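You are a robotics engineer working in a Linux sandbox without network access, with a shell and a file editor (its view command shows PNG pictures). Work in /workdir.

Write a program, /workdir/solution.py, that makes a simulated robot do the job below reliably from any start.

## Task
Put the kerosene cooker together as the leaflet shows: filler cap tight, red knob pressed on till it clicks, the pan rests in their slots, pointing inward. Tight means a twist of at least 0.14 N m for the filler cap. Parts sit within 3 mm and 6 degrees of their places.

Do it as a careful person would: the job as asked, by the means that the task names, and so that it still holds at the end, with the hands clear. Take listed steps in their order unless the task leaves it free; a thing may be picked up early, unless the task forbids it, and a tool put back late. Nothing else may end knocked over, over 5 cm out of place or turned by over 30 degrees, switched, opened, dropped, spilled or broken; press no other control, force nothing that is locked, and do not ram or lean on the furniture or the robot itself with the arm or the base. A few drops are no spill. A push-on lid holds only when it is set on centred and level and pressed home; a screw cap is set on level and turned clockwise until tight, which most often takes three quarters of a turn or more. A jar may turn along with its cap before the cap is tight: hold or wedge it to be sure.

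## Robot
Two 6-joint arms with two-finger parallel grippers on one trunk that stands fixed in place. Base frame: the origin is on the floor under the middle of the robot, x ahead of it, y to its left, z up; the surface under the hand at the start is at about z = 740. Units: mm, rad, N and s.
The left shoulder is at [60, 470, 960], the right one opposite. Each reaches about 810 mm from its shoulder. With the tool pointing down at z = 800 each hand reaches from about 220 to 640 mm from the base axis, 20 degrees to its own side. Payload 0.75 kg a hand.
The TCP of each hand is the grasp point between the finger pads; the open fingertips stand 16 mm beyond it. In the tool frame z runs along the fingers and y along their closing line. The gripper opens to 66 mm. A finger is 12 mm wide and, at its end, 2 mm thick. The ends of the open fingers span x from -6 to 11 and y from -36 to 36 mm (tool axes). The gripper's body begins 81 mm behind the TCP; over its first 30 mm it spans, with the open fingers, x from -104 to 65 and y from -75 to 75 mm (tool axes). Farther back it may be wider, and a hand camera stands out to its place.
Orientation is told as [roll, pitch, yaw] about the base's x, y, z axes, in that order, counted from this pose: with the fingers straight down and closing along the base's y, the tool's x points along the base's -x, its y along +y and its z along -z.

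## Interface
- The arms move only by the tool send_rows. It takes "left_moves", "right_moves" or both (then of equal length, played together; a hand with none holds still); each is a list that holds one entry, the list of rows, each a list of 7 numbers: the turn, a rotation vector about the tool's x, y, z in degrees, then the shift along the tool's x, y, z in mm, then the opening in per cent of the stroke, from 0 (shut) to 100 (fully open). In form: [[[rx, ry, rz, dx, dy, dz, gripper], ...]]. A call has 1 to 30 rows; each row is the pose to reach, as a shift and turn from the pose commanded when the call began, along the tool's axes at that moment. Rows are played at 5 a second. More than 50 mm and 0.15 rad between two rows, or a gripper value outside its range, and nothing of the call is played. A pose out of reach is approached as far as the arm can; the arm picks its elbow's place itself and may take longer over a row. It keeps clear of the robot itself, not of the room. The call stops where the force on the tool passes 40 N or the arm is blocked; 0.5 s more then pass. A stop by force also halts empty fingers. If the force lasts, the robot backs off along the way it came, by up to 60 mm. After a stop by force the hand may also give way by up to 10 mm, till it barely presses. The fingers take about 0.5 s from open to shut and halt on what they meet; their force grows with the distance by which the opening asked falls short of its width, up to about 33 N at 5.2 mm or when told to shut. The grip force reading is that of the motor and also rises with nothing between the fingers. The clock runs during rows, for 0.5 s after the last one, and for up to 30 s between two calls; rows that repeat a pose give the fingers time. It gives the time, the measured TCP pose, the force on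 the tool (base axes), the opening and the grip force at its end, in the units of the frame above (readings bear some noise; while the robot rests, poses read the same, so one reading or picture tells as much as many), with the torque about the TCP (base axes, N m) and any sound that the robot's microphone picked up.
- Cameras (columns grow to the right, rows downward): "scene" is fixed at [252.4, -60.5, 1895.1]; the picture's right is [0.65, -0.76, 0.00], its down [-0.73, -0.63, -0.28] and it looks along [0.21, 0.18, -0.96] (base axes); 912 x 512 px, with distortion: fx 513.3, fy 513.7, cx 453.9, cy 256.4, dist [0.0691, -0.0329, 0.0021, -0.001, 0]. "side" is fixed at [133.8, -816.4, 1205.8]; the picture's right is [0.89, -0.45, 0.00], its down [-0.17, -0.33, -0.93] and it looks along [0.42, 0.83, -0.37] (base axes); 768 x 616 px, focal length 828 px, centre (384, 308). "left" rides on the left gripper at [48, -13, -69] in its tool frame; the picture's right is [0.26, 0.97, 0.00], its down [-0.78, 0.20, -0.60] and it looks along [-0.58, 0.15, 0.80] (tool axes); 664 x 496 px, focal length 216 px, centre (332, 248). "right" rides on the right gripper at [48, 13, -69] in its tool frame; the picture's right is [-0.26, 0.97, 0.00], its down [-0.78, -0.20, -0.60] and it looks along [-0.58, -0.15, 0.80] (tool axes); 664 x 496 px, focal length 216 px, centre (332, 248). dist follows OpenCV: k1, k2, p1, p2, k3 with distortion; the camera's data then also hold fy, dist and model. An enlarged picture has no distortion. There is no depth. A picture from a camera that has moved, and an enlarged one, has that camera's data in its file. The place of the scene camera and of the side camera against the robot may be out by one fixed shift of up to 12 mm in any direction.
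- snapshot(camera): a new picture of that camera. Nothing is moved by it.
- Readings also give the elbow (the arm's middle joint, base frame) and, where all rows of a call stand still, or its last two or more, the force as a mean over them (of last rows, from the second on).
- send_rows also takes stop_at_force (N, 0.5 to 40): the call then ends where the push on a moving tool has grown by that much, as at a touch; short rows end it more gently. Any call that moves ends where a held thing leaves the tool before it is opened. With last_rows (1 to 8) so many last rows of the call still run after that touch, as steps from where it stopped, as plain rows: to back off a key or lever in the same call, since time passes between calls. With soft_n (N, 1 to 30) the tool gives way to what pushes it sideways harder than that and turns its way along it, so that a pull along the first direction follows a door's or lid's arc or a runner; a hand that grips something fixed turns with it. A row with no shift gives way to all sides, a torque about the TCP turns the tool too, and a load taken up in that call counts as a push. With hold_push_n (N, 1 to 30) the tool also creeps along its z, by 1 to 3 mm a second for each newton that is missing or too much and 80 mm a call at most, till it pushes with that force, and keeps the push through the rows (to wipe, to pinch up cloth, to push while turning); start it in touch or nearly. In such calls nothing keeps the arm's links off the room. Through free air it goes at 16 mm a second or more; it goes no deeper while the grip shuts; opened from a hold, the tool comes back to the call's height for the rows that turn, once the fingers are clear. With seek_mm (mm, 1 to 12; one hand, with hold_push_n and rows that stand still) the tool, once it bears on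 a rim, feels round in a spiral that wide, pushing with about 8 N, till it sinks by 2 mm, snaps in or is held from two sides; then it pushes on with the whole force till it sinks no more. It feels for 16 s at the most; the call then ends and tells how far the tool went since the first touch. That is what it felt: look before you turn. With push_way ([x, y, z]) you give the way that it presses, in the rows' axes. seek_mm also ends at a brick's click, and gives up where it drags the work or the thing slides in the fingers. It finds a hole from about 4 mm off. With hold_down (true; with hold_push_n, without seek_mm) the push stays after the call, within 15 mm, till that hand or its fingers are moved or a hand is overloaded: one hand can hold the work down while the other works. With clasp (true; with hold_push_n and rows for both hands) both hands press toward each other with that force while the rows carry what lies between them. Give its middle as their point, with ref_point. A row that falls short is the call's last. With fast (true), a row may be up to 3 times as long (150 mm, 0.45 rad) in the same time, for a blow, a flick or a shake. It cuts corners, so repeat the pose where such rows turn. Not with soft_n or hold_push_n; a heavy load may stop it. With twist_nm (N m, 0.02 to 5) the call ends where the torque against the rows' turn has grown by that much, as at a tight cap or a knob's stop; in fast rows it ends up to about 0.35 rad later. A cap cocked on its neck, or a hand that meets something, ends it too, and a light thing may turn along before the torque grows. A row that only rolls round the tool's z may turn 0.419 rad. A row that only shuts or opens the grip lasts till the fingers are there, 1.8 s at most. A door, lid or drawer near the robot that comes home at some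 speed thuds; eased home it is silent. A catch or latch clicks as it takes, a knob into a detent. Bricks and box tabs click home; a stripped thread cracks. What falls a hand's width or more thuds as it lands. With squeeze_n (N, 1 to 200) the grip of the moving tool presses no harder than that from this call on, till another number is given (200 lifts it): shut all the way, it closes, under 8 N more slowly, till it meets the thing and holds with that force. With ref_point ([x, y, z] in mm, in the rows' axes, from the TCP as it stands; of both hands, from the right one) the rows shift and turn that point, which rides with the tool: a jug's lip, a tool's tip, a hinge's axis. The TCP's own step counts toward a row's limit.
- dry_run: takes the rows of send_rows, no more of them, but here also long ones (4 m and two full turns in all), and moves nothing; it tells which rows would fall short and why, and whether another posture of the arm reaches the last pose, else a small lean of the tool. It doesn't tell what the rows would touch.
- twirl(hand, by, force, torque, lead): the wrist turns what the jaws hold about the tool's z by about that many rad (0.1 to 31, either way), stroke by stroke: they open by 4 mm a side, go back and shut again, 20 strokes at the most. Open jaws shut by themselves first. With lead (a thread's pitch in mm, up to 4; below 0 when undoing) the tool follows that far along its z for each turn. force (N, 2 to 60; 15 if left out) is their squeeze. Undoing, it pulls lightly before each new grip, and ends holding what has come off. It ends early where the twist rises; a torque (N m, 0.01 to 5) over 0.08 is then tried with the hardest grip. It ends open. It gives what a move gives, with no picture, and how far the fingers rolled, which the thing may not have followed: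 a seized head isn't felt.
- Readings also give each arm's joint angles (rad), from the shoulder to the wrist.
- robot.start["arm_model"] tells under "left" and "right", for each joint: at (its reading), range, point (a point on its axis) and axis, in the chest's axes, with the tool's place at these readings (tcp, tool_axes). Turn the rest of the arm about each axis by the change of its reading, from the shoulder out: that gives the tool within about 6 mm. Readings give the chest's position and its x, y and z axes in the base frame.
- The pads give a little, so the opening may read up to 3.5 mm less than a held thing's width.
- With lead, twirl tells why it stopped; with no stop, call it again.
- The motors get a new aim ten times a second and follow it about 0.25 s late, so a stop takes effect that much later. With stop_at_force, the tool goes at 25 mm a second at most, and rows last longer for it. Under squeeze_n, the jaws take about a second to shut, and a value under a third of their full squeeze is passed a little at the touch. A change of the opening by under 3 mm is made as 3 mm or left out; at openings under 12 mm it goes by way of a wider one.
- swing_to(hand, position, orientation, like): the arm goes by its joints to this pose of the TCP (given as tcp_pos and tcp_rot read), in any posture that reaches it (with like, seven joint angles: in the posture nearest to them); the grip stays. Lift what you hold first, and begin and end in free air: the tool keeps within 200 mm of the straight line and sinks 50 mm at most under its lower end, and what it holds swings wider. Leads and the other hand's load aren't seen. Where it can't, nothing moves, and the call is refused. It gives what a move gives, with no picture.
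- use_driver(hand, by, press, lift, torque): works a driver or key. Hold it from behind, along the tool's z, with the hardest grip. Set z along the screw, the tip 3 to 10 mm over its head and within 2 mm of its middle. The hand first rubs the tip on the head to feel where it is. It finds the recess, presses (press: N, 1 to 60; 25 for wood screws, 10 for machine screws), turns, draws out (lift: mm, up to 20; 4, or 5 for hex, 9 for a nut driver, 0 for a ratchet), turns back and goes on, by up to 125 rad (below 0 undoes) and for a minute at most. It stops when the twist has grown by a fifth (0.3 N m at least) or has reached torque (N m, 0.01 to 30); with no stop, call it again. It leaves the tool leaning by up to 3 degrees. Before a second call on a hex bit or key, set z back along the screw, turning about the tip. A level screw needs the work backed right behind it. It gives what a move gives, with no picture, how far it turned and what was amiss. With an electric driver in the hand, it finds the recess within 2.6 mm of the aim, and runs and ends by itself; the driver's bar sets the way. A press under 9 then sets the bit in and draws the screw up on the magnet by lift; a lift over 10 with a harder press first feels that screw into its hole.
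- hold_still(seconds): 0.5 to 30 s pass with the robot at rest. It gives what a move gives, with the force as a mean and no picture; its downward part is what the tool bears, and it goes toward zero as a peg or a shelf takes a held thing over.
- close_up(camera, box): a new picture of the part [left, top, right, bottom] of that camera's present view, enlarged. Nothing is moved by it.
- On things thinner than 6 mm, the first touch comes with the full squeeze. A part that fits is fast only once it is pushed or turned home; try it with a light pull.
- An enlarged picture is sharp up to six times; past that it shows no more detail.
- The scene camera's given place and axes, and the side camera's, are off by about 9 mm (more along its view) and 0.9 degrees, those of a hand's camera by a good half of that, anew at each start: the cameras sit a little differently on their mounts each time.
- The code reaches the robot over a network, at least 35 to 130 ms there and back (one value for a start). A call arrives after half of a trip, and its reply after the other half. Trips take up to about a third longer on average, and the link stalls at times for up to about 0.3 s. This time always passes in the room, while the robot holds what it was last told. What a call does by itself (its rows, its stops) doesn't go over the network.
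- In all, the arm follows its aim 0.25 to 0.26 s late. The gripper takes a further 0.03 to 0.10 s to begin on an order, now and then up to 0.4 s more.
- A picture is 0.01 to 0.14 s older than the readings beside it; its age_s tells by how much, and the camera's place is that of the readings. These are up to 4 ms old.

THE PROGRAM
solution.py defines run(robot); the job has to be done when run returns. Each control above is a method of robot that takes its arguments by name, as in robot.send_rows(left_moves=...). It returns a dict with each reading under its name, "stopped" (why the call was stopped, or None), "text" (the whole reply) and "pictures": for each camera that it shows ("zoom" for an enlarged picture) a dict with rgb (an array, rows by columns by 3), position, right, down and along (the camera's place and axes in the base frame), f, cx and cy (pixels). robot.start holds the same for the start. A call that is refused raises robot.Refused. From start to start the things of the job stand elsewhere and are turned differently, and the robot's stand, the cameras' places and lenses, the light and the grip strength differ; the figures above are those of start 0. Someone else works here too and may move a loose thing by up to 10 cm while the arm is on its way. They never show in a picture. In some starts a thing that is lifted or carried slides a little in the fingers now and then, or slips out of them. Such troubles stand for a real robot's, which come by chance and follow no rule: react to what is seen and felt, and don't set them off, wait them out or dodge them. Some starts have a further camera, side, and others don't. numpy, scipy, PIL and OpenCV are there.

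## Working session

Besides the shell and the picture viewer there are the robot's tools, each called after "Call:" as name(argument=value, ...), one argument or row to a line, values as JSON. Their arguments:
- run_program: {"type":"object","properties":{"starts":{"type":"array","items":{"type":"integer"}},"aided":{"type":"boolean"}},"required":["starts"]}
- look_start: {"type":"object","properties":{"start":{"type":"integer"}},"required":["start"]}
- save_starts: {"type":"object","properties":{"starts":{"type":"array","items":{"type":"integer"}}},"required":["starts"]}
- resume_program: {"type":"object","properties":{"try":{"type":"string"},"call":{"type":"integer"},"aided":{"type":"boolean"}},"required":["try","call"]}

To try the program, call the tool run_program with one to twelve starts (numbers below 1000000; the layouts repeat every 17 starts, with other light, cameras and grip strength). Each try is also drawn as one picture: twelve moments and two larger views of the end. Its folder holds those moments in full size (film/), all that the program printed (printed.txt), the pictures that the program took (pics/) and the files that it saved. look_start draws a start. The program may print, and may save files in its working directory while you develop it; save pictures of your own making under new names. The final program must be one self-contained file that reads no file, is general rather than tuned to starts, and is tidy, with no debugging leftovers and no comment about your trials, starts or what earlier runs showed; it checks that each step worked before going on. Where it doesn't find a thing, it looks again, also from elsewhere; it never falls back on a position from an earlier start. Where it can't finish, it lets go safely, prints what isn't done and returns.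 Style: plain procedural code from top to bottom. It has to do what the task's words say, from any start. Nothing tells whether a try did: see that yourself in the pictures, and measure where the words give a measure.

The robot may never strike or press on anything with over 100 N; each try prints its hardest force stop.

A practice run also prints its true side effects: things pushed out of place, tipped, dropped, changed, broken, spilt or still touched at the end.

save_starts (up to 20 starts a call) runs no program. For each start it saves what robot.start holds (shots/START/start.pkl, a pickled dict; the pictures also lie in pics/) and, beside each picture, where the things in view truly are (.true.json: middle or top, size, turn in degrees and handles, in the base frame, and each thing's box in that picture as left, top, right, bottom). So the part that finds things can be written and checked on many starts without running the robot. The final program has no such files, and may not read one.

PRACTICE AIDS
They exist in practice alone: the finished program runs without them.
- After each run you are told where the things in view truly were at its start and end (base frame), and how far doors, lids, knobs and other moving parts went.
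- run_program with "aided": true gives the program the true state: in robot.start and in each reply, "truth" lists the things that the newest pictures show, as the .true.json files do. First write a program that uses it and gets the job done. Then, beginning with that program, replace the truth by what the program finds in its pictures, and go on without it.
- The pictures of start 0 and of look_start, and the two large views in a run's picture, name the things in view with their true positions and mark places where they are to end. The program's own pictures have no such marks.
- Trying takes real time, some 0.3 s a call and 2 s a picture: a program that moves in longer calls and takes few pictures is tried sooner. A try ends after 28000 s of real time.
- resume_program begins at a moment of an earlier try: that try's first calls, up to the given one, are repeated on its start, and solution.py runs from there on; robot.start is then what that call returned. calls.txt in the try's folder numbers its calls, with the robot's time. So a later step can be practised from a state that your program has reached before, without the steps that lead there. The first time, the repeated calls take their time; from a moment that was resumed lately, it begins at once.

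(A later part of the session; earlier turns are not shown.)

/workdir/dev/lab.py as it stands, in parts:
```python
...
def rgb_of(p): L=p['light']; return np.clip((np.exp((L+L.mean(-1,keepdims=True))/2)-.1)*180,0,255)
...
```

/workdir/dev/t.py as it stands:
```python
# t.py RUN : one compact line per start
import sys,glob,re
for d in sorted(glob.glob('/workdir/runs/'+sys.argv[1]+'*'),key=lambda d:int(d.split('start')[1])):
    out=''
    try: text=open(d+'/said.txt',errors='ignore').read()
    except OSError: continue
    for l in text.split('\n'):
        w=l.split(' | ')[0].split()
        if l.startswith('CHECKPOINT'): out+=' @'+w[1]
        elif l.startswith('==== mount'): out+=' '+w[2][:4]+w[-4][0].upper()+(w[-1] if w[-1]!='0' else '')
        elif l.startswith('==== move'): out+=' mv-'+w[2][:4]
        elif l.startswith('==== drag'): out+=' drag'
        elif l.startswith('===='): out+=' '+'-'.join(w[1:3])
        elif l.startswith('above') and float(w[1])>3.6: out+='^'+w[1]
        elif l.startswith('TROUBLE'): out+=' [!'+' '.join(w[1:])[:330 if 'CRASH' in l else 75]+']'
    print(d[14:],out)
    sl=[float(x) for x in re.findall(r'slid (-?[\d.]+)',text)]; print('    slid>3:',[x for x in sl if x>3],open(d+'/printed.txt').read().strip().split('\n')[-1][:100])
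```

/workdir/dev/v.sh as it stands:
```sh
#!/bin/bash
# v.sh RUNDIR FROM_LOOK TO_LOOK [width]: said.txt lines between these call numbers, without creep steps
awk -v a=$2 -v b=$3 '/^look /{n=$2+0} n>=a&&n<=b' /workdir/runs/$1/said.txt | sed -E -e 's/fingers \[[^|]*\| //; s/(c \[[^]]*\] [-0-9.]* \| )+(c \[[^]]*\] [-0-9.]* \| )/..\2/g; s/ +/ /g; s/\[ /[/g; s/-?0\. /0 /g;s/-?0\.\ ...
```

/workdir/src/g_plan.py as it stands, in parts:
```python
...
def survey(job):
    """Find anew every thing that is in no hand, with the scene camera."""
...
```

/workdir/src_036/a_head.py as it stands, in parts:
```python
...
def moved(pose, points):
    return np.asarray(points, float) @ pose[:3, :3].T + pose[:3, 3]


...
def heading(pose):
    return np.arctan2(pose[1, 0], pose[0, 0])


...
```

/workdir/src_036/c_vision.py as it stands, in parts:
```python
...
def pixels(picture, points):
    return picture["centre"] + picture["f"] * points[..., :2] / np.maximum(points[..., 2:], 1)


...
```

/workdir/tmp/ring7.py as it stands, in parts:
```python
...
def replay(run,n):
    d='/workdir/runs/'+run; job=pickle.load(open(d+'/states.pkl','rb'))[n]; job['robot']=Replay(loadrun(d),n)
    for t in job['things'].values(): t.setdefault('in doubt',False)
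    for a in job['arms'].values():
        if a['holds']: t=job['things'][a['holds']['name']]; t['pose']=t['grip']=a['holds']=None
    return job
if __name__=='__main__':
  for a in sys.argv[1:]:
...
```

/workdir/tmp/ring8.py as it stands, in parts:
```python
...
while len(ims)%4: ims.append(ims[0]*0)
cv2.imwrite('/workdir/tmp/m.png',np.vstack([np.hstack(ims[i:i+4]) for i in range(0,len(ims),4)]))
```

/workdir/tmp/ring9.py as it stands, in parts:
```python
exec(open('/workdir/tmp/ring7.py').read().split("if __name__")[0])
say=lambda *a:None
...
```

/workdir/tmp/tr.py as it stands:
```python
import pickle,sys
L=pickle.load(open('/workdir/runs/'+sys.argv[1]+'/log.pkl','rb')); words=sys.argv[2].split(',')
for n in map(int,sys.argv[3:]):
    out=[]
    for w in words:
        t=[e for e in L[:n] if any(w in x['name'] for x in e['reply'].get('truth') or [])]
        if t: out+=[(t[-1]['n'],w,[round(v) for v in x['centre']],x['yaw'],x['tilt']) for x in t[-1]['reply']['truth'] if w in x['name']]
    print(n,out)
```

Call:
run_program(
  starts=[72,73,74,75,76,77,78,79,80,81,82,84],
  aided=true,
)

```text
start 72: the program ran to its end; ended at 890 s after 729 calls; force stops 0; side effects: none; picture: runs/039_start72/film.png
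truly, at the start (base frame, mm): kerosene cooker tank middle [472.0, 67.0, 829.0], turned -90.0 degrees; narrow flame sleeve middle [349.0, -278.0, 777.0], turned -19.0 degrees; flame spreader middle [454.0, -404.0, 752.0], turned 65.0 degrees; wide flame sleeve middle [391.0, -152.0, 775.0], turned 63.0 degrees; heat drum middle [591.0, -249.0, 780.0], turned -157.0 degrees; cooker top ring middle [557.0, 395.0, 749.0], turned 32.0 degrees; pan rest middle [381.0, 247.0, 757.0], turned 56.0 degrees; pan rest middle [301.0, 215.0, 757.0], turned -117.0 degrees; pan rest middle [376.0, 443.0, 757.0], turned 61.0 degrees; filler cap middle [627.0, -384.0, 749.0], turned 103.0 degrees; wick lever knob middle [295.0, -126.0, 751.0], turned 177.0 degrees
truly, at the end (base frame, mm): kerosene cooker tank middle [368.0, 31.0, 828.0], turned -96.0 degrees; narrow flame sleeve middle [369.0, 45.0, 856.0], turned -29.0 degrees; flame spreader middle [368.0, 45.0, 899.0], turned 120.0 degrees; wide flame sleeve middle [369.0, 45.0, 854.0], turned 71.0 degrees; heat drum middle [369.0, 45.0, 859.0], turned 166.0 degrees; cooker top ring middle [370.0, 44.0, 914.0], turned 25.0 degrees; pan rest middle [404.0, 93.0, 926.0], turned 55.0 degrees; pan rest middle [395.0, -10.0, 926.0], turned -65.0 degrees; pan rest middle [312.0, 49.0, 926.0], turned 174.0 degrees; wick lever knob middle [355.0, -89.0, 813.0], turned -144.0 degrees

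start 73: the program ran to its end; ended at 1182 s after 1046 calls; force stops 0; side effects: none; picture: runs/039_start73/film.png
truly, at the start (base frame, mm): kerosene cooker tank middle [546.0, 23.0, 829.0], turned -85.0 degrees; narrow flame sleeve middle [389.0, -278.0, 777.0], turned -77.0 degrees; flame spreader middle [581.0, -359.0, 752.0], turned -12.0 degrees; wide flame sleeve middle [326.0, 4.0, 775.0], turned 166.0 degrees; heat drum middle [628.0, -191.0, 780.0], turned 3.0 degrees; cooker top ring middle [508.0, 410.0, 749.0], turned -113.0 degrees; pan rest middle [588.0, 229.0, 757.0], turned 153.0 degrees; pan rest middle [318.0, 175.0, 757.0], turned 118.0 degrees; pan rest middle [344.0, 380.0, 757.0], turned -52.0 degrees; filler cap middle [370.0, -195.0, 749.0], turned -148.0 degrees; wick lever knob middle [564.0, -298.0, 751.0], turned 23.0 degrees
truly, at the end (base frame, mm): kerosene cooker tank middle [417.0, 80.0, 828.0], turned -142.0 degrees; narrow flame sleeve middle [429.0, 88.0, 856.0], turned -113.0 degrees; flame spreader middle [429.0, 87.0, 899.0], turned -19.0 degrees; wide flame sleeve middle [428.0, 88.0, 854.0], turned 174.0 degrees; heat drum middle [428.0, 88.0, 859.0], turned -78.0 degrees; cooker top ring middle [428.0, 87.0, 914.0], turned -141.0 degrees; pan rest middle [487.0, 97.0, 926.0], turned 9.0 degrees; pan rest middle [408.0, 31.0, 926.0], turned -110.0 degrees; pan rest middle [390.0, 133.0, 926.0], turned 129.0 degrees; filler cap middle [374.0, 158.0, 821.0], turned 76.0 degrees; wick lever knob middle [323.0, 5.0, 813.0], turned -30.0 degrees
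Setback with the cap: the right hand does not come to its place.

start 74: the program ran to its end; ended at 1267 s after 918 calls; force stops 0; side effects: none; picture: runs/039_start74/film.png
truly, at the start (base frame, mm): kerosene cooker tank middle [421.0, -82.0, 829.0], turned 88.0 degrees; narrow flame sleeve middle [709.0, -133.0, 777.0], turned 76.0 degrees; flame spreader middle [624.0, -251.0, 752.0], turned 89.0 degrees; wide flame sleeve middle [566.0, -498.0, 775.0], turned 82.0 degrees; heat drum middle [505.0, -327.0, 780.0], turned 5.0 degrees; cooker top ring middle [534.0, 265.0, 749.0], turned -39.0 degrees; pan rest middle [315.0, 196.0, 757.0], turned 71.0 degrees; pan rest middle [382.0, 93.0, 757.0], turned 147.0 degrees; pan rest middle [354.0, 416.0, 757.0], turned 13.0 degrees; filler cap middle [339.0, -321.0, 749.0], turned -173.0 degrees; wick lever knob middle [613.0, -330.0, 751.0], turned 39.0 degrees
truly, at the end (base frame, mm): kerosene cooker tank middle [345.0, 93.0, 829.0], turned 112.0 degrees; narrow flame sleeve middle [350.0, 79.0, 857.0], turned -8.0 degrees; flame spreader middle [350.0, 79.0, 899.0], turned -83.0 degrees; wide flame sleeve middle [350.0, 78.0, 854.0], turned 149.0 degrees; heat drum middle [414.0, -408.0, 788.0], turned -48.0 degrees; cooker top ring middle [350.0, 78.0, 914.0], turned -7.0 degrees; pan rest middle [470.0, 416.0, 757.0], turned 150.0 degrees; pan rest middle [477.0, 162.0, 757.0], turned 147.0 degrees; pan rest middle [354.0, 416.0, 757.0], turned 13.0 degrees; filler cap middle [432.0, 112.0, 821.0], turned -102.0 degrees; wick lever knob middle [300.0, 205.0, 813.0], turned -104.0 degrees
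Setback with the drum: the drum is not seen in the fingers.
Setback with the ring: the left arm stopped: stopped in row 7 (left hand): the held thing left the tool; the commanded pose is now the measured one.
Setback with the rest 1: the rest 1 is not where it seemed to be.
Setback with the drum: there is no way to move the ring.
Setback with the drum: there is no way to move the ring.
Setback with the drum: there is no way to move the ring.
Setback with the drum: there is no way to move the ring.

start 75: the program ran to its end; ended at 1039 s after 866 calls; force stops 0; side effects: none; picture: runs/039_start75/film.png
truly, at the start (base frame, mm): kerosene cooker tank middle [486.0, -67.0, 829.0], turned -89.0 degrees; narrow flame sleeve middle [759.0, -264.0, 777.0], turned -142.0 degrees; flame spreader middle [648.0, -388.0, 752.0], turned 80.0 degrees; wide flame sleeve middle [420.0, -257.0, 775.0], turned -107.0 degrees; heat drum middle [497.0, -454.0, 780.0], turned -26.0 degrees; cooker top ring middle [569.0, 235.0, 749.0], turned -22.0 degrees; pan rest middle [419.0, 157.0, 757.0], turned -94.0 degrees; pan rest middle [339.0, 132.0, 757.0], turned -46.0 degrees; pan rest middle [362.0, 371.0, 757.0], turned 140.0 degrees; filler cap middle [515.0, -241.0, 749.0], turned -10.0 degrees; wick lever knob middle [295.0, -202.0, 751.0], turned -179.0 degrees
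truly, at the end (base frame, mm): kerosene cooker tank middle [386.0, 35.0, 828.0], turned -90.0 degrees; narrow flame sleeve middle [387.0, 49.0, 856.0], turned -157.0 degrees; flame spreader middle [386.0, 49.0, 899.0], turned 126.0 degrees; wide flame sleeve middle [387.0, 49.0, 854.0], turned -91.0 degrees; heat drum middle [387.0, 49.0, 859.0], turned -71.0 degrees; cooker top ring middle [386.0, 50.0, 914.0], turned -90.0 degrees; pan rest middle [416.0, 1.0, 926.0], turned -59.0 degrees; pan rest middle [414.0, 100.0, 926.0], turned 61.0 degrees; pan rest middle [327.0, 50.0, 926.0], turned -180.0 degrees; filler cap middle [298.0, 49.0, 821.0], turned 111.0 degrees; wick lever knob middle [386.0, -85.0, 813.0], turned -29.0 degrees
Setback with the knob: the knob does not go down.

start 76: the program ran to its end; ended at 870 s after 706 calls; force stops 0; side effects: none; picture: runs/039_start76/film.png
truly, at the start (base frame, mm): kerosene cooker tank middle [465.0, -121.0, 829.0], turned -179.0 degrees; narrow flame sleeve middle [431.0, -350.0, 777.0], turned 142.0 degrees; flame spreader middle [562.0, -330.0, 752.0], turned 164.0 degrees; wide flame sleeve middle [681.0, -224.0, 775.0], turned 161.0 degrees; heat drum middle [557.0, -511.0, 780.0], turned -104.0 degrees; cooker top ring middle [577.0, 213.0, 749.0], turned 125.0 degrees; pan rest middle [349.0, 72.0, 757.0], turned 116.0 degrees; pan rest middle [335.0, 214.0, 757.0], turned 127.0 degrees; pan rest middle [318.0, 325.0, 757.0], turned -18.0 degrees; filler cap middle [413.0, -490.0, 749.0], turned -109.0 degrees; wick lever knob middle [363.0, -431.0, 751.0], turned 69.0 degrees
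truly, at the end (base frame, mm): kerosene cooker tank middle [362.0, 35.0, 828.0], turned 121.0 degrees; narrow flame sleeve middle [369.0, 23.0, 856.0], turned 43.0 degrees; flame spreader middle [368.0, 23.0, 899.0], turned 104.0 degrees; wide flame sleeve middle [369.0, 22.0, 854.0], turned 72.0 degrees; heat drum middle [369.0, 22.0, 859.0], turned -102.0 degrees; cooker top ring middle [368.0, 23.0, 914.0], turned 121.0 degrees; pan rest middle [369.0, -37.0, 926.0], turned -89.0 degrees; pan rest middle [317.0, 53.0, 926.0], turned 150.0 degrees; pan rest middle [418.0, 53.0, 926.0], turned 31.0 degrees; filler cap middle [445.0, 67.0, 821.0], turned -154.0 degrees; wick lever knob middle [301.0, 139.0, 813.0], turned 9.0 degrees

start 77: the program ran to its end; ended at 948 s after 789 calls; force stops 0; side effects: none; picture: runs/039_start77/film.png
truly, at the start (base frame, mm): kerosene cooker tank middle [498.0, 18.0, 829.0], turned 180.0 degrees; narrow flame sleeve middle [451.0, -384.0, 777.0], turned 65.0 degrees; flame spreader middle [283.0, -325.0, 752.0], turned 25.0 degrees; wide flame sleeve middle [552.0, -369.0, 775.0], turned -12.0 degrees; heat drum middle [441.0, -233.0, 780.0], turned -52.0 degrees; cooker top ring middle [487.0, 333.0, 749.0], turned -120.0 degrees; pan rest middle [281.0, 302.0, 757.0], turned -23.0 degrees; pan rest middle [318.0, -92.0, 757.0], turned -82.0 degrees; pan rest middle [283.0, 183.0, 757.0], turned 155.0 degrees; filler cap middle [341.0, -232.0, 749.0], turned -176.0 degrees; wick lever knob middle [374.0, -365.0, 751.0], turned -138.0 degrees
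truly, at the end (base frame, mm): kerosene cooker tank middle [313.0, -31.0, 828.0], turned 162.0 degrees; narrow flame sleeve middle [327.0, -36.0, 856.0], turned 34.0 degrees; flame spreader middle [326.0, -37.0, 899.0], turned -173.0 degrees; wide flame sleeve middle [327.0, -36.0, 854.0], turned -59.0 degrees; heat drum middle [327.0, -36.0, 859.0], turned -174.0 degrees; cooker top ring middle [326.0, -36.0, 914.0], turned 162.0 degrees; pan rest middle [268.0, -49.0, 926.0], turned -168.0 degrees; pan rest middle [366.0, -79.0, 926.0], turned -48.0 degrees; pan rest middle [343.0, 20.0, 926.0], turned 73.0 degrees; filler cap middle [353.0, 48.0, 821.0], turned 107.0 degrees; wick lever knob middle [198.0, 5.0, 813.0], turned -171.0 degrees

start 78: the program ran to its end; ended at 929 s after 755 calls; force stops 0; side effects: none; picture: runs/039_start78/film.png
truly, at the start (base frame, mm): kerosene cooker tank middle [549.0, -51.0, 829.0], turned 6.0 degrees; narrow flame sleeve middle [363.0, -176.0, 777.0], turned -68.0 degrees; flame spreader middle [320.0, -256.0, 752.0], turned 38.0 degrees; wide flame sleeve middle [671.0, -297.0, 775.0], turned 20.0 degrees; heat drum middle [548.0, -284.0, 780.0], turned 59.0 degrees; cooker top ring middle [586.0, 287.0, 749.0], turned -86.0 degrees; pan rest middle [386.0, 299.0, 757.0], turned -55.0 degrees; pan rest middle [306.0, 179.0, 757.0], turned -129.0 degrees; pan rest middle [364.0, 369.0, 757.0], turned 155.0 degrees; filler cap middle [448.0, -298.0, 749.0], turned 8.0 degrees; wick lever knob middle [346.0, -394.0, 751.0], turned 7.0 degrees
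truly, at the end (base frame, mm): kerosene cooker tank middle [339.0, 68.0, 828.0], turned -128.0 degrees; narrow flame sleeve middle [347.0, 79.0, 856.0], turned 163.0 degrees; flame spreader middle [347.0, 79.0, 899.0], turned -61.0 degrees; wide flame sleeve middle [347.0, 79.0, 854.0], turned -62.0 degrees; heat drum middle [347.0, 79.0, 859.0], turned -54.0 degrees; cooker top ring middle [347.0, 79.0, 914.0], turned -128.0 degrees; pan rest middle [402.0, 101.0, 926.0], turned 22.0 degrees; pan rest middle [340.0, 21.0, 926.0], turned -97.0 degrees; pan rest middle [301.0, 115.0, 926.0], turned 142.0 degrees; filler cap middle [278.0, 133.0, 821.0], turned 30.0 degrees; wick lever knob middle [265.0, -27.0, 813.0], turned 44.0 degrees

start 79: the program ran to its end; ended at 803 s after 646 calls; force stops 0; side effects: none; picture: runs/039_start79/film.png
truly, at the start (base frame, mm): kerosene cooker tank middle [437.0, -16.0, 829.0], turned -90.0 degrees; narrow flame sleeve middle [555.0, -491.0, 777.0], turned -27.0 degrees; flame spreader middle [361.0, -246.0, 752.0], turned 126.0 degrees; wide flame sleeve middle [452.0, -308.0, 775.0], turned -176.0 degrees; heat drum middle [669.0, -270.0, 780.0], turned 174.0 degrees; cooker top ring middle [565.0, 311.0, 749.0], turned 70.0 degrees; pan rest middle [404.0, 273.0, 757.0], turned -57.0 degrees; pan rest middle [617.0, -16.0, 757.0], turned 50.0 degrees; pan rest middle [319.0, 250.0, 757.0], turned 15.0 degrees; filler cap middle [579.0, -338.0, 749.0], turned -170.0 degrees; wick lever knob middle [522.0, -274.0, 751.0], turned -99.0 degrees
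truly, at the end (base frame, mm): kerosene cooker tank middle [358.0, 70.0, 828.0], turned -119.0 degrees; narrow flame sleeve middle [365.0, 83.0, 856.0], turned 5.0 degrees; flame spreader middle [365.0, 82.0, 899.0], turned 129.0 degrees; wide flame sleeve middle [365.0, 82.0, 854.0], turned -174.0 degrees; heat drum middle [365.0, 82.0, 859.0], turned -137.0 degrees; cooker top ring middle [365.0, 82.0, 914.0], turned 1.0 degrees; pan rest middle [365.0, 24.0, 926.0], turned -89.0 degrees; pan rest middle [415.0, 111.0, 926.0], turned 31.0 degrees; pan rest middle [313.0, 111.0, 926.0], turned 151.0 degrees; filler cap middle [288.0, 126.0, 821.0], turned -123.0 degrees; wick lever knob middle [300.0, -35.0, 813.0], turned -66.0 degrees

start 80: the program ran to its end; ended at 1360 s after 1076 calls; force stops 0; side effects: none; picture: runs/039_start80/film.png
truly, at the start (base frame, mm): kerosene cooker tank middle [477.0, 12.0, 829.0], turned -99.0 degrees; narrow flame sleeve middle [386.0, -427.0, 777.0], turned 152.0 degrees; flame spreader middle [333.0, -342.0, 752.0], turned 50.0 degrees; wide flame sleeve middle [392.0, -255.0, 775.0], turned 118.0 degrees; heat drum middle [589.0, -283.0, 780.0], turned -60.0 degrees; cooker top ring middle [584.0, 312.0, 749.0], turned -85.0 degrees; pan rest middle [342.0, 219.0, 757.0], turned 76.0 degrees; pan rest middle [310.0, -11.0, 757.0], turned 105.0 degrees; pan rest middle [406.0, 420.0, 757.0], turned 104.0 degrees; filler cap middle [476.0, -319.0, 749.0], turned 70.0 degrees; wick lever knob middle [651.0, -392.0, 751.0], turned 156.0 degrees
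truly, at the end (base frame, mm): kerosene cooker tank middle [331.0, 74.0, 828.0], turned -114.0 degrees; narrow flame sleeve middle [336.0, 86.0, 856.0], turned -82.0 degrees; flame spreader middle [336.0, 85.0, 899.0], turned -3.0 degrees; wide flame sleeve middle [336.0, 86.0, 854.0], turned 91.0 degrees; heat drum middle [336.0, 86.0, 859.0], turned -131.0 degrees; cooker top ring middle [337.0, 87.0, 914.0], turned -114.0 degrees; pan rest middle [385.0, 121.0, 926.0], turned 36.0 degrees; pan rest middle [344.0, 28.0, 926.0], turned -84.0 degrees; pan rest middle [283.0, 111.0, 926.0], turned 156.0 degrees; filler cap middle [256.0, 122.0, 821.0], turned 138.0 degrees; wick lever knob middle [282.0, -37.0, 813.0], turned 177.0 degrees
Setback with the ring: the ring slides in the fingers.
Setback with the ring: there is no way to move the rest 3.
Setback with the ring: there is no way to move the rest 3.
Setback with the ring: there is no way to move the rest 3.
Setback with the ring: there is no way to move the rest 3.
Setback with the ring: there is no way to move the rest 3.
Setback with the ring: there is no way to move the rest 3.

start 81: the program ran to its end; ended at 1190 s after 980 calls; force stops 0; side effects: none; picture: runs/039_start81/film.png
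truly, at the start (base frame, mm): kerosene cooker tank middle [420.0, 163.0, 829.0], turned 79.0 degrees; narrow flame sleeve middle [368.0, -84.0, 777.0], turned -107.0 degrees; flame spreader middle [657.0, -241.0, 752.0], turned 122.0 degrees; wide flame sleeve middle [451.0, -77.0, 775.0], turned 102.0 degrees; heat drum middle [590.0, -115.0, 780.0], turned -35.0 degrees; cooker top ring middle [560.0, 487.0, 749.0], turned 88.0 degrees; pan rest middle [634.0, 147.0, 757.0], turned 88.0 degrees; pan rest middle [606.0, 343.0, 757.0], turned -127.0 degrees; pan rest middle [312.0, 421.0, 757.0], turned -166.0 degrees; filler cap middle [345.0, -198.0, 749.0], turned 136.0 degrees; wick lever knob middle [417.0, -162.0, 751.0], turned -47.0 degrees
truly, at the end (base frame, mm): kerosene cooker tank middle [365.0, 97.0, 828.0], turned -116.0 degrees; narrow flame sleeve middle [371.0, 110.0, 856.0], turned -56.0 degrees; flame spreader middle [371.0, 111.0, 899.0], turned 83.0 degrees; wide flame sleeve middle [371.0, 109.0, 854.0], turned 17.0 degrees; heat drum middle [371.0, 110.0, 859.0], turned 41.0 degrees; cooker top ring middle [371.0, 109.0, 914.0], turned 5.0 degrees; pan rest middle [376.0, 50.0, 926.0], turned -85.0 degrees; pan rest middle [419.0, 142.0, 926.0], turned 35.0 degrees; pan rest middle [317.0, 134.0, 926.0], turned 154.0 degrees; filler cap middle [293.0, 148.0, 821.0], turned -172.0 degrees; wick lever knob middle [313.0, -12.0, 813.0], turned -119.0 degrees
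Setback with the wide sleeve: the right arm stopped: stopped in row 5 (right hand): the held thing left the tool; the commanded pose is now the measured one.

start 82: the program ran to its end; ended at 821 s after 677 calls; force stops 0; side effects: none; picture: runs/039_start82/film.png
truly, at the start (base frame, mm): kerosene cooker tank middle [422.0, -26.0, 829.0], turned -180.0 degrees; narrow flame sleeve middle [273.0, -341.0, 777.0], turned 112.0 degrees; flame spreader middle [471.0, -209.0, 752.0], turned -64.0 degrees; wide flame sleeve middle [387.0, -489.0, 775.0], turned -79.0 degrees; heat drum middle [524.0, -352.0, 780.0], turned 70.0 degrees; cooker top ring middle [490.0, 227.0, 749.0], turned 92.0 degrees; pan rest middle [306.0, 378.0, 757.0], turned 77.0 degrees; pan rest middle [255.0, 205.0, 757.0], turned 8.0 degrees; pan rest middle [337.0, 241.0, 757.0], turned -128.0 degrees; filler cap middle [373.0, -349.0, 749.0], turned -168.0 degrees; wick lever knob middle [672.0, -135.0, 751.0], turned -112.0 degrees
truly, at the end (base frame, mm): kerosene cooker tank middle [324.0, 29.0, 828.0], turned -140.0 degrees; narrow flame sleeve middle [335.0, 38.0, 856.0], turned 139.0 degrees; flame spreader middle [335.0, 37.0, 899.0], turned -68.0 degrees; wide flame sleeve middle [335.0, 38.0, 854.0], turned -23.0 degrees; heat drum middle [335.0, 37.0, 859.0], turned 55.0 degrees; cooker top ring middle [335.0, 37.0, 914.0], turned 99.0 degrees; pan rest middle [313.0, -18.0, 926.0], turned -111.0 degrees; pan rest middle [393.0, 47.0, 926.0], turned 9.0 degrees; pan rest middle [297.0, 84.0, 926.0], turned 129.0 degrees; filler cap middle [279.0, 106.0, 821.0], turned -172.0 degrees; wick lever knob middle [231.0, -48.0, 813.0], turned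 -28.0 degrees

start 84: the program ran to its end; ended at 1140 s after 889 calls; force stops 0; side effects: none; picture: runs/039_start84/film.png
truly, at the start (base frame, mm): kerosene cooker tank middle [579.0, -34.0, 829.0], turned 7.0 degrees; narrow flame sleeve middle [622.0, -263.0, 777.0], turned -111.0 degrees; flame spreader middle [504.0, -255.0, 752.0], turned -142.0 degrees; wide flame sleeve middle [403.0, -254.0, 775.0], turned -74.0 degrees; heat drum middle [585.0, -467.0, 780.0], turned 106.0 degrees; cooker top ring middle [541.0, 220.0, 749.0], turned -89.0 degrees; pan rest middle [372.0, 81.0, 757.0], turned 40.0 degrees; pan rest middle [539.0, 386.0, 757.0], turned 178.0 degrees; pan rest middle [394.0, 175.0, 757.0], turned 9.0 degrees; filler cap middle [383.0, -76.0, 749.0], turned 54.0 degrees; wick lever knob middle [379.0, -403.0, 751.0], turned -107.0 degrees
truly, at the end (base frame, mm): kerosene cooker tank middle [372.0, 28.0, 828.0], turned -140.0 degrees; narrow flame sleeve middle [383.0, 38.0, 856.0], turned 155.0 degrees; flame spreader middle [383.0, 38.0, 899.0], turned 94.0 degrees; wide flame sleeve middle [382.0, 37.0, 854.0], turned 132.0 degrees; heat drum middle [382.0, 37.0, 859.0], turned -32.0 degrees; cooker top ring middle [382.0, 39.0, 914.0], turned -20.0 degrees; pan rest middle [344.0, 83.0, 926.0], turned 130.0 degrees; pan rest middle [441.0, 49.0, 926.0], turned 10.0 degrees; pan rest middle [362.0, -17.0, 926.0], turned -110.0 degrees; filler cap middle [326.0, 105.0, 821.0], turned -99.0 degrees; wick lever knob middle [280.0, -50.0, 813.0], turned 9.0 degrees
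```

```bash
cd /workdir; python3 dev/t.py 039 | grep -v "slid>3: \[\] *$" | cut -c1-700
```

```text
039_start72  @0 @25 mv-wide drag @87 capR @219 knobR @274 narrR8 @315 spreR16 @355 wideR16 @403 drumR @452 drag @481 ringL @541 restL @591 restL @642 restL24
039_start73  @0 @23 drag @51 drag [!94 the right hand does not come to its place] @94 @105 drag @126 drag @144 drag @162 capR @363 drag @381 capR @408 knobR^10.4^10.4^10.0 @512 narrR8 @556 spreR8 @598 wideR16 @646 drumR24 @705 drag @752 ringL @800 restL @850 mv-rest @889 restL16 @941 mv-rest @980 restL24
    slid>3: [] Setback with the cap: the right hand does not come to its place.
039_start74  @0 @40 drag @61 capR @202 knobR @257 narrR48 @302 spreR8 @349 wideR @396 drumR [!410 the drum is not seen in the fingers] @410 @532 drag @559 drag @578 mv-rest [!599 the left arm stopped: stopped in row 7 (left hand): the held thing left] @599 @634 drag @663 mv-rest drag @728 ringL @778 [!784 the rest 1 is not where it seemed to be] @784 @822 [!822 there is no way to move the ring] @822 @854 [!854 there is no way to move the ring] @854 @886 [!886 there is no way to move the ring] @886 @918 [!918 there is no way to move the ring]
    slid>3: [] Setback with the drum: there is no way to move the ring.
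039_start75  @0 @22 drag @42 capR @170 knobR^12.4^13.4^12.4^5.1^7.7 [!256 the knob does not go down] @256 mv-knob @284 knobR @354 narrR48 @406 spreR16 @452 wideR16 @492 drumR @541 mv-rest mv-rest drag @651 ringL @697 restL @743 restL @792 restL24
    slid>3: [] Setback with the knob: the knob does not go down.
039_start76  @0 @28 drag @55 capR @185 knobR @240 narrR @279 spreR @322 wideR32 @372 drumR @417 drag @440 mv-rest drag @515 ringL @553 restL @599 restL24 @642 restL16
039_start77  @0 @23 mv-drum drag @92 drag @118 capR @249 knobR @299 narrR @338 spreR8 @370 wideR8 @417 drumR @469 mv-rest drag @538 drag @579 ringL @624 restL @674 restL16 @720 restR
039_start78  @0 @29 mv-narr drag @97 capR @233 knobR @285 narrR @327 spreR @361 wideR24 @405 drumR @446 drag @471 mv-rest drag @556 ringL @598 restL @649 restL @693 restL8
039_start79  @0 @35 drag @55 capR @178 knobR @229 narrR8 @278 spreR8 @308 wideR16 @352 drumR24 @393 drag @429 ringL @476 @485 restR48 @526 restL8 @572 restL16
039_start80  @0 @32 drag @63 drag @91 capR @217 knobR16 @289 narrR @331 spreR @366 wideR8 @416 drumR @462 mv-rest mv-rest drag @576 ringL [!594 the ring slides in the fingers] @594 mv-ring @626 ringL @677 restL @724 restR16 @768 restL @837 @963 [!963 there is no way to move the rest 3] @963 @986 [!986 there is no way to move the rest 3] @986 @1009 [!1009 there is no way to move the rest 3] @1009 @1031 [!1031 there is no way to move the rest 3] @1031 @1054 [!1054 there is no way to move the rest 3] @1054 @1076 [!1076 there is no way to move the rest 3]
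    slid>3: [5.0] Setback with the ring: there is no way to move the rest 3.
039_start81  @0 @23 drag @41 drag @62 drag @91 mv-narr mv-wide drag @187 @187 mv-drum drag @258 drag @297 capR @423 knobR24 @482 narrR8 @530 spreR32 @575 wideR16 [!586 the right arm stopped: stopped in row 5 (right hand): the held thing le] @586 @599 wideR16 @652 drumR @698 drag @742 ringL @792 restL @837 restL @884 mv-rest @918 restL8
    slid>3: [] Setback with the wide sleeve: the right arm stopped: stopped in row 5 (right hand): the held thing l
039_start82  @0 @22 drag @63 capR @193 knobR40 @254 narrR @294 spreR @329 wideR8 @376 drumR @426 drag @459 ringL @508 restL @553 restL8 @596 restL16
039_start84  @0 @37 mv-cap mv-rest drag @142 capR @263 knobR8 @312 narrR16 @361 spreR @403 wideR8 @436 drumR @477 drag @501 @501 drag @531 drag @565 drag @590 drag @614 mv-rest drag @682 ringL @728 restL @769 restL24 @818 restL16
```

```bash
cd /workdir; dev/v.sh 039_start74 396 420 260 | cut -c1-260; echo ...; dev/v.sh 039_start74 515 533 260; python3 tmp/tr.py 039_start74 drum 398 402 405 408 410 412 416 425 531
```

```text
look 396 | drum 5 0.70 648 [-0.2 0.1 -0.3 0.9 -0.1 0.1] | tank 5 0.76 3407 [0.1 0 0.3 -0.6 0.1 0.2] | measure 0.79 598 [0 0.6 0 0.8 0 -0.8] | 
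SEATED wide sleeve 1.0 [0 0.6 0 0.8 0 -0.8] | 
CHECKPOINT 396 | 
drag total -0.6 0 | 
==== mount drum right 2.1 tilt 0 | 
look 399 | tank 10 0.52 426 [-0.1 -0.1 0.3 -0.4 0.4 -0.5] | drum 1 0.92 935 [0.4 -0.1 0.1 -1.1 1.6 0.8] | 
look 402 | tank 10 0.31 265 [0 0.1 0 0.4 0.5 -0.1] | drum 1 0.85 972 [0.2 0.1 0 -0.6 -0.7 -0.4] | miss [0.1 -1.6 0.5] 0.4 | 
look 405 | tank 10 0.15 94 [-0.1 0 0 0.2 0.8 -0.5] | drum 1 0.81 1154 [0 0 0 0.1 -0.3 -0.5] | miss [-0.8 -0.1 1.3] 0.1 | width 1.9 | 
look 408 | grip 0.88 0.87 [-0.7 0.1 -0.2 0.1 -0.2 0.4] | tank 10 0.57 96 [0 0 0 0.1 0.4 -0.1] | 
look 410 | grip 0.14 0.18 [0.1 0.7 1.2 -0.8 0 0.1] | 
TROUBLE 410 the drum is not seen in the fingers | 
CHECKPOINT 410 | SOUND 411 heard thud | 
tank 0.65 | 
...
look 526 | ring 4 0.78 374 [0 0.1 0 0.1 0.1 0.2] | tank 5 0.78 2503 [-0.2 0.1 0 -0.9 -0.8 -0.7] | measure 0.76 264 [-0.3 -1. 0 -0.6 -0.3 1.6] | 
SEATED spreader 1.5 [-0.3 -1. 0 -0.6 -0.3 1.6] | 
look 529 | ring 4 0.82 375 [0.1 0.1 0.1 0 -0.2 0.2] | tank 5 0.74 1991 [0 0 -0.1 0 1.2 0.7] | measure 0.73 228 [0.6 0.1 0 0 -0.3 -0.6] | 
SEATED wide sleeve 1.5 [0.6 0.1 0 0 -0.3 -0.6] | 
look 532 | ring 4 0.82 371 [0 0 0 0.1 0 0.1] | tank 6 0.66 1907 [0.1 0 -0.2 0 -0.3 0.2] | measure 0.17 379 [-4.1 -1.3 0 -0.5 1.7 -0.2] | measure 0.68 292 [-3.4 -1.1 0 -1.5 3. -36.2] | 
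SEATED drum 1.5 [-3.4 -1.1 0 -1.5 3. -36.2] | 
CHECKPOINT 532 | 
drag total 6.0 6212 | 
==== drag right (-27+30j) [378.1 -134.8] | 
398 [(398, 'drum', [505, -327, 780], 5.0, 0)]
402 [(402, 'drum', [505, -327, 780], 5.0, 0)]
405 [(405, 'drum', [505, -327, 780], 5.0, 0)]
408 [(408, 'drum', [502, -328, 808], 6.0, 0)]
410 [(410, 'drum', [500, -326, 888], 7.0, 7)]
412 [(412, 'drum', [414, -408, 788], -48.0, 90)]
416 [(416, 'drum', [414, -408, 788], -48.0, 90)]
425 [(425, 'drum', [414, -408, 788], -48.0, 90)]
531 [(531, 'drum', [414, -408, 788], -48.0, 90)]
```

```bash
cd /workdir; cat > tmp/sv.py <<'EOF'
exec(open('/workdir/tmp/ring7.py').read().split("if __name__")[0])
VERB=True
say=lambda *a: print(*a)
_o=offers_for
def offers_for(job,picture,kind):
    global PIC; PIC=picture
    r=_o(job,picture,kind); print(kind,[('%.2f'%s,p[:2,3].round().tolist(),round(np.degrees(heading(p)))) for s,p,_ in r]); return r
run,n=sys.argv[1].split(':'); job=replay(run,int(n))
for t in job['things'].values():
    if t['name'] in sys.argv[2:]: t['pose']=None
survey(job)
tk=[x for x in job['robot'].truth if 'tank' in x['name']][0]; off=moved(job['things']['tank']['pose'],(14.5,0,89))-tk['centre']
for x in job['robot'].truth:
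    if any(w.split()[0] in x['name'] for w in sys.argv[2:]):
        c=np.array(x['centre'])+off; print(x['name'],c,x['yaw'],x['tilt']); u=pixels(PIC,moved(PIC['view'],c)).astype(int)
        im=np.uint8(255*(rgb_of(PIC)[:,:,::-1]/255)**.7); cv2.imwrite('/workdir/tmp/m.png',cv2.resize(im[max(u[1]-130,0):u[1]+130,max(u[0]-170,0):u[0]+170],None,fx=2.5,fy=2.5,interpolation=cv2.INTER_CUBIC))
EOF
python3 tmp/sv.py 039_start74:410 drum
```

```text
   cand 0.47 [ 392. -162.] 0.0
   cand 0.15 [ 388. -118.] 0.0

tank 0.65
drum []
   cand 0.32 [ 428. -422.] -150.0
   cand 0.31 [ 480. -410.] -165.0
   cand 0.27 [ 416. -442.] 75.0
lying drum [('0.06', [428.0, -425.0], -156), ('0.03', [477.0, -412.0], -166), ('0.02', [417.0, -439.0], 73)]
drum []
   cand 0.32 [ 428. -422.] -150.0
   cand 0.31 [ 480. -410.] -165.0
   cand 0.27 [ 416. -442.] 75.0
lying drum [('0.00', [434.0, -420.0], -139), ('0.02', [476.0, -411.0], -164), ('0.02', [417.0, -439.0], 73)]
heat drum [ 422.9 -432.1  788. ] -48.0 90
```

View /workdir/tmp/m.png

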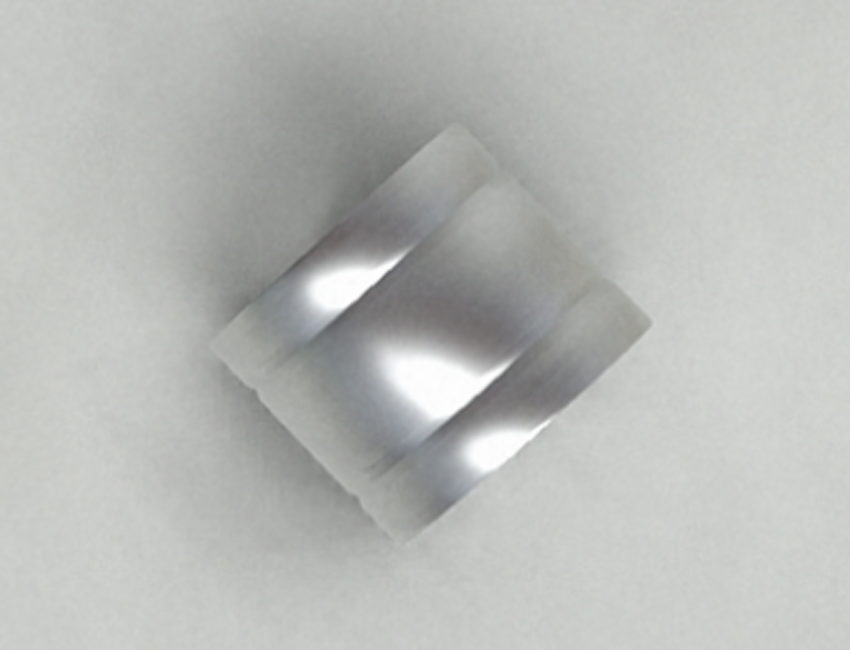

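```bash
cd /workdir; dev/v.sh 039_start80 812 840 230 | cut -c1-230; echo; dev/v.sh 039_start80 940 963 230 | grep -v "fallen" | cut -c1-230 | tail -14; python3 tmp/tr.py 039_start80 ring,rest 676 837; python3 tmp/tr.py 039_start72 cap 219 400 500 728
```

```text
look 812 | grip 0.77 0.77 [0 -0.4 -0.1 0.1 0 0 ] | tank 7 0.72 591 [0.1 0.1 -0.1 0.1 0.6 -0.4] | ring 3 0.53 1213 [0 -0.1 0.2 0.5 -0.2 -0.1] | 
above 0.2 [] | 
look 816 | tank 7 0.47 1154 [0.1 0 -0.1 -0.2 0.5 -0.3] | ring 3 0.58 2197 [-0.1 0.1 0.2 -0.4 -0.4 0.4] | measure 0.81 274 [-0.2 0.3 0.3 -0.1 -0.4 -0.8] | 
SEATED rest 3 1.0 [-0.2 0.3 0.3 -0.1 -0.4 -0.8] | 
look 819 | tank 10 0.48 4848 [-0.1 0.2 -2.1 0 -1.2 0.1] | measure 0.75 244 [-0.1 -0.1 0 0.1 0.6 1.6] | 
SEATED spreader 1.5 [-0.1 -0.1 0 0.1 0.6 1.6] | 
look 822 | tank 10 0.61 3335 [-0.1 0.1 1.3 -0.5 0.5 0.4] | measure 0.63 204 [-0.2 -0.5 0 -0.3 0.1 -0.7] | 
SEATED wide sleeve 1.5 [-0.2 -0.5 0 -0.3 0.1 -0.7] | 
look 825 | tank 10 0.60 3293 [0 0 0.6 0.3 0 -0.2] | measure 0.30 210 [0.2 0.1 0 0.1 -0.1 -0.3] | measure 0.31 478 [-12.9 5.4 0.1 -7.5 12.9 49.4] | 
look 828 | tank 6 0.35 1182 [-0.1 0.2 -0.6 -0.2 -0.7 -0.2] | measure 0.55 2918 [-0.6 -0.4 1.4 0.6 0.1 0.7] | 
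SEATED ring 1.5 [-0.6 -0.4 1.4 0.6 0.1 0.7] | 
look 831 | tank 6 0.41 1212 [0 -0.1 -0.2 0.2 1.3 0 ] | ring 3 0.71 2161 [-0.1 -0.3 2.5 1.7 2.4 0.2] | measure 0.85 230 [1.4 0.2 0.5 0.1 0.9 0.3] | 
SEATED rest 1 1.5 [1.4 0.2 0.5 0.1 0.9 0.3] | 
look 834 | tank 6 0.38 1403 [0 0.2 0.1 0.9 -0.3 1.6] | ring 3 0.52 3749 [0.3 0.1 -0.6 -1.1 3.2 1.2] | measure 0.64 180 [1.4 -0.4 -0.2 0.6 -1.7 0.7] | 
SEATED rest 2 1.5 [1.4 -0.4 -0.2 0.6 -1.7 0.7] | 
look 837 | tank 6 0.42 1318 [-0.1 0.1 0 -0.6 -0.3 -1.3] | ring 3 0.53 3149 [-0.1 -0.1 1.6 -0.6 -0.8 -0.8] | measure 0.73 216 [-0.5 0.1 0.5 0.2 0.1 -0.7] | 
SEATED rest 3 1.5 [-0.5 0.1 0.5 0.2 0.1 -0.7] | 
CHECKPOINT 837 | 
tank 0.44 | 

look 951 | tank 6 0.35 1223 [0 0.2 1.2 -0.6 -0.3 -0.7] | measure 0.47 2687 [-2.6 -0.2 3.6 1.8 -0.1 -3.8] | 
SEATED ring 1.5 [-2.6 -0.2 3.6 1.8 -0.1 -3.8] | 
look 954 | tank 6 0.43 1290 [0 0.1 0.1 -0.2 0 -0.2] | ring 3 0.55 2187 [-0.1 0 1.7 0 0.3 -0.9] | measure 0.89 237 [-0.6 0.1 -0.3 -0.4 -0.4 1.8] | 
SEATED rest 1 1.5 [-0.6 0.1 -0.3 -0.4 -0.4 1.8] | 
look 957 | tank 6 0.38 1421 [0.1 0 0 -0.3 -0.8 2. ] | ring 3 0.44 3666 [-0.1 0.3 0 -0.3 0.8 -0.9] | measure 0.61 178 [0.1 0.3 -0.4 -0.2 -0.2 -0.8] | 
SEATED rest 2 1.5 [0.1 0.3 -0.4 -0.2 -0.2 -0.8] | 
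look 960 | tank 6 0.38 1318 [-0.2 0 -0.1 -0.5 -0.3 -0.3] | ring 3 0.46 3325 [-0.1 -0.1 1.3 0.5 -0.9 -2.9] | measure 0.68 269 [-0.2 -0.4 -1. 0.1 -1.1 1.3] | 
SEATED rest 3 1.5 [-0.2 -0.4 -1. 0.1 -1.1 1.3] | 
look 963 | tank 10 0.53 3452 [0.1 0 -1.1 -0.2 -0.6 0.4] | measure 0.39 185 [-1.6 -1.4 0 -0.2 0.5 -0.2] | 
SEATED drum 1.5 [-1.6 -1.4 0 -0.2 0.5 -0.2] | 
CHECKPOINT 963 | 
TROUBLE 963 there is no way to move the rest 3 | 
CHECKPOINT 963 | 
tank 0.40 | 
676 [(676, 'ring', [337, 87, 914], -114.0, 0), (676, 'rest', [484, 493, 757], -150.0, 0), (676, 'rest', [475, -367, 757], 0.0, 0), (676, 'rest', [406, 420, 757], 104.0, 0)]
837 [(837, 'ring', [337, 87, 914], -114.0, 0), (837, 'rest', [385, 121, 926], 36.0, 0), (837, 'rest', [344, 28, 926], -84.0, 0), (837, 'rest', [283, 111, 926], 156.0, 0)]
219 [(219, 'cap', [332, -54, 821], 137.0, 0)]
400 [(400, 'cap', [332, -54, 821], 137.0, 0)]
500 [(500, 'cap', [282, 55, 821], 114.0, 0)]
728 [(728, 'cap', [282, 55, 821], 114.0, 0)]
```

```bash
cd /workdir; dev/v.sh 039_start73 72 95 200 | cut -c1-200 | tail -9; echo; dev/v.sh 039_start73 178 225 200 | cut -c1-230; python3 tmp/tr.py 039_start73 cap 190 200 210 220 240 260 280 300 330 360 400 407;  dev/v.sh 039_start73 355 410 200 | cut -c1-230 | grep -v "^look.*at \["
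```

```text
look 76 | cap 10 0.76 1011 [-0.1 0 0 -0.2 0 0.2] | tank 1 0.70 1891 [0 -0.1 0.5 -0.9 -0.1 0.7] | miss [65.1 52.4 86.1] 16.7 | 
look 85 | cap 10 0.71 954 [0.1 0.1 -0.1 0.3 0.1 -1. ] | tank 1 0.65 1867 [0.1 0 0.1 -0.3 -0.5 0.9] | miss [65.3 50.3 89.7] 16.8 | 
look 94 | cap 10 0.73 969 [-0.1 0 0 0 0.4 -0.9] | tank 1 0.63 1862 [0.1 0 0 -0.1 -0.4 0.8] | miss [65.3 51.4 89.6] 16.5 | 
TROUBLE 94 the right hand does not come to its place | 
CHECKPOINT 94 | 
tank 0.68 | 
CHECKPOINT 105 | 
drag total 2.9 639 | 
==== drag right (-62-32j) [518.7 -10.6] | 

look 178 | grip 0.82 0.79 [0.3 -2.5 0.1 0.3 -0.2 0.4] | tank 10 0.67 1004 [-0.1 0 0 -0.1 0.1 -0.8] | 
look 180 | grip 0.79 0.79 [0 -0.3 0 0 0 0.1] | tank 10 0.70 1528 [0.1 0 -0.4 0.7 -0.7 -0.1] | slid -0.8 | 
look 182 | grip 0.76 0.76 [0 -0.2 0 0 0 0 ] | tank 10 0.61 1886 [0 -0.1 0 0.4 0.3 0 ] | slid -0.8 | 
look 184 | grip 0.70 0.73 [0 0.2 0 0 0 0 ] | knob 9 0.60 952 [-0.5 -0.1 0.1 -0.9 -0.9 0.3] | tank 1 0.66 2907 [-0.1 0 -0.1 0.2 -0.3 0.1] | 
look 186 | grip 0.65 0.67 [0 0.2 0 -0.1 0 0 ] | knob 9 0.68 607 [-0.2 0.1 -0.2 -0.6 -1.3 0.5] | tank 1 0.62 3031 [0.1 0 1.5 2.5 1.7 -0.1] | miss [2.5 2.1 0.4] 1.3 | 
look 188 | grip 0.66 0.67 [0 0.2 0 0 0 0 ] | knob 9 0.70 558 [-0.1 0.1 -0.1 0.1 -0.7 0.4] | tank 1 0.62 3034 [0.1 0 0.1 0.2 0.4 -0.4] | miss [0.9 0.6 1.2] 0.3 | ..c [0.3 0.2 -1.2] 8.7 | 
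look 205 | grip 0.67 0.63 [0 -0.2 0 -0.9 -0.1 -0.6] | knob 9 0.67 521 [-0.1 0.1 0 -0.1 0.1 0.3] | tank 1 0.57 2481 [0.2 0 -1.2 -1.8 0.3 -0.5] | 
above 1.8 [] | stroke 0 0 32.4 | STOP 210 stopped in row 3 (right hand): the torque grew by the amount asked; the commanded pose is now the measured one | stroke 1 1 32.2 | 
look 216 | knob 9 0.58 1378 [-0.2 -0.1 -0.1 -0.2 -0.3 0.4] | tank 2 0.80 2539 [0.1 0.1 0.3 0.2 0.1 0 ] | miss [0.6 -1.2 -1.6] 0.5 | stroke 2 0 32.9 | stroke 3 0 32.9 | 
190 [(190, 'cap', [420, -41, 836], 100.0, 3)]
200 [(200, 'cap', [418, -42, 827], 103.0, 0)]
210 [(210, 'cap', [418, -42, 827], 94.0, 0)]
220 [(220, 'cap', [418, -42, 827], 46.0, 0)]
240 [(240, 'cap', [419, -42, 826], -92.0, 0)]
260 [(260, 'cap', [419, -41, 826], 175.0, 0)]
280 [(280, 'cap', [419, -41, 825], 36.0, 0)]
300 [(300, 'cap', [419, -41, 824], -103.0, 0)]
330 [(330, 'cap', [419, -40, 823], -23.0, 0)]
360 [(360, 'cap', [417, -41, 822], 153.0, 0)]
400 [(400, 'cap', [383, -70, 821], 113.0, 0)]
407 [(407, 'cap', [384, -70, 821], 110.0, 0)]
look 355 | knob 9 0.56 1353 [-0.1 -0.1 0.1 -0.2 0.1 0 ] | tank 2 0.76 2529 [0.1 0 -0.7 -0.4 -1.9 -0.3] | miss [-1.3 -1.8 -0.4] 1.0 | 
look 357 | knob 9 0.56 1368 [-0.1 -0.1 -0.1 0 0.1 0.1] | tank 2 0.74 2517 [0.1 0.1 0 0.1 -0.2 -0.2] | miss [0 -0.2 -0.5] 0.4 | 
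look 363 | knob 9 0.55 1172 [-0.2 -0.2 -0.1 0.4 -0.6 0.6] | tank 1 0.81 2401 [0.1 0.1 0 0 0.3 -0.6] | measure 0.77 328 [0.5 -0.1 0 -0.4 -0.5 -0.3] | 
SEATED cap 1.0 [0.5 -0.1 0 -0.4 -0.5 -0.3] | 
CHECKPOINT 363 | 
drag total 0.9 13 | 
==== drag right (-23-33j) [453.5 -91.9] | 
look 366 | knob 9 0.81 1592 [0 0.2 0.1 -0.7 -0.6 -0.3] | tank 2 0.71 2277 [0 -0.1 -0.2 0.9 0.9 -0.1] | 
look 368 | knob 9 0.78 1644 [0.1 0.1 0.1 -0.2 -0.2 0 ] | tank 2 0.69 2312 [0 -0.2 0 0.3 0.1 -0.3] | miss [0.3 0.4 -4.8] 0.6 | 
look 370 | knob 9 0.74 1740 [0 0.1 0 -0.2 0 0.1] | tank 2 0.67 2430 [0.1 -0.1 0.2 -0.3 0.4 -0.5] | miss [-0.4 -0.4 -1.3] 0.8 | width 17.8 | 
look 381 | knob 9 0.77 1226 [-0.1 0 0 0.1 0 0.1] | tank 2 0.71 2258 [0.1 -0.1 -0.2 0.5 0.1 0 ] | 
CHECKPOINT 381 | 
drag total -0.8 0 | 
==== mount cap right 2.8 tilt 0 | 
look 384 | tank 10 0.76 4915 [0.2 0.2 0 -0.1 -0.2 -0.3] | cap 1 0.73 278 [0 0 0 0.8 0 0.1] | 
look 386 | tank 10 0.76 4745 [0 0.1 0 -0.2 -0.3 0.5] | cap 1 0.79 325 [0 0 0 0 0.1 0.3] | miss [-1.1 -1.8 -2.1] 0.3 | 
look 389 | tank 10 0.76 4293 [0 0 -0.1 0.3 0 -0.5] | cap 1 0.78 385 [0 0 0 -0.1 0 0.4] | miss [-0.8 -0.7 0.4] 0.2 | width 33.1 | stroke 0 0 33.1 | STOP 395 stopped in row 3 (right hand): the torque gr
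look 401 | knob 9 0.88 1065 [0.1 0.1 0.2 -0.3 1. -0.7] | tank 2 0.67 3629 [0 0 -0.6 0.5 -0.3 0.5] | miss [-0.3 0.8 3.4] 0.8 | STOP 404 stopped in row 3 (right hand): the torque grew by the amount aske
look 408 | knob 9 0.83 1411 [0 0 0 -0.4 0.4 0 ] | tank 1 0.62 3784 [0 -0.1 0.6 -0.8 -0.8 -0.1] | measure 0.76 329 [0 0.7 0 -0.2 0.5 -1.1] | 
SEATED cap 1.0 [0 0.7 0 -0.2 0.5 -1.1] | 
CHECKPOINT 408 | 
drag total -0.6 0 | 
==== mount knob right 1.4 tilt 0 | 
```

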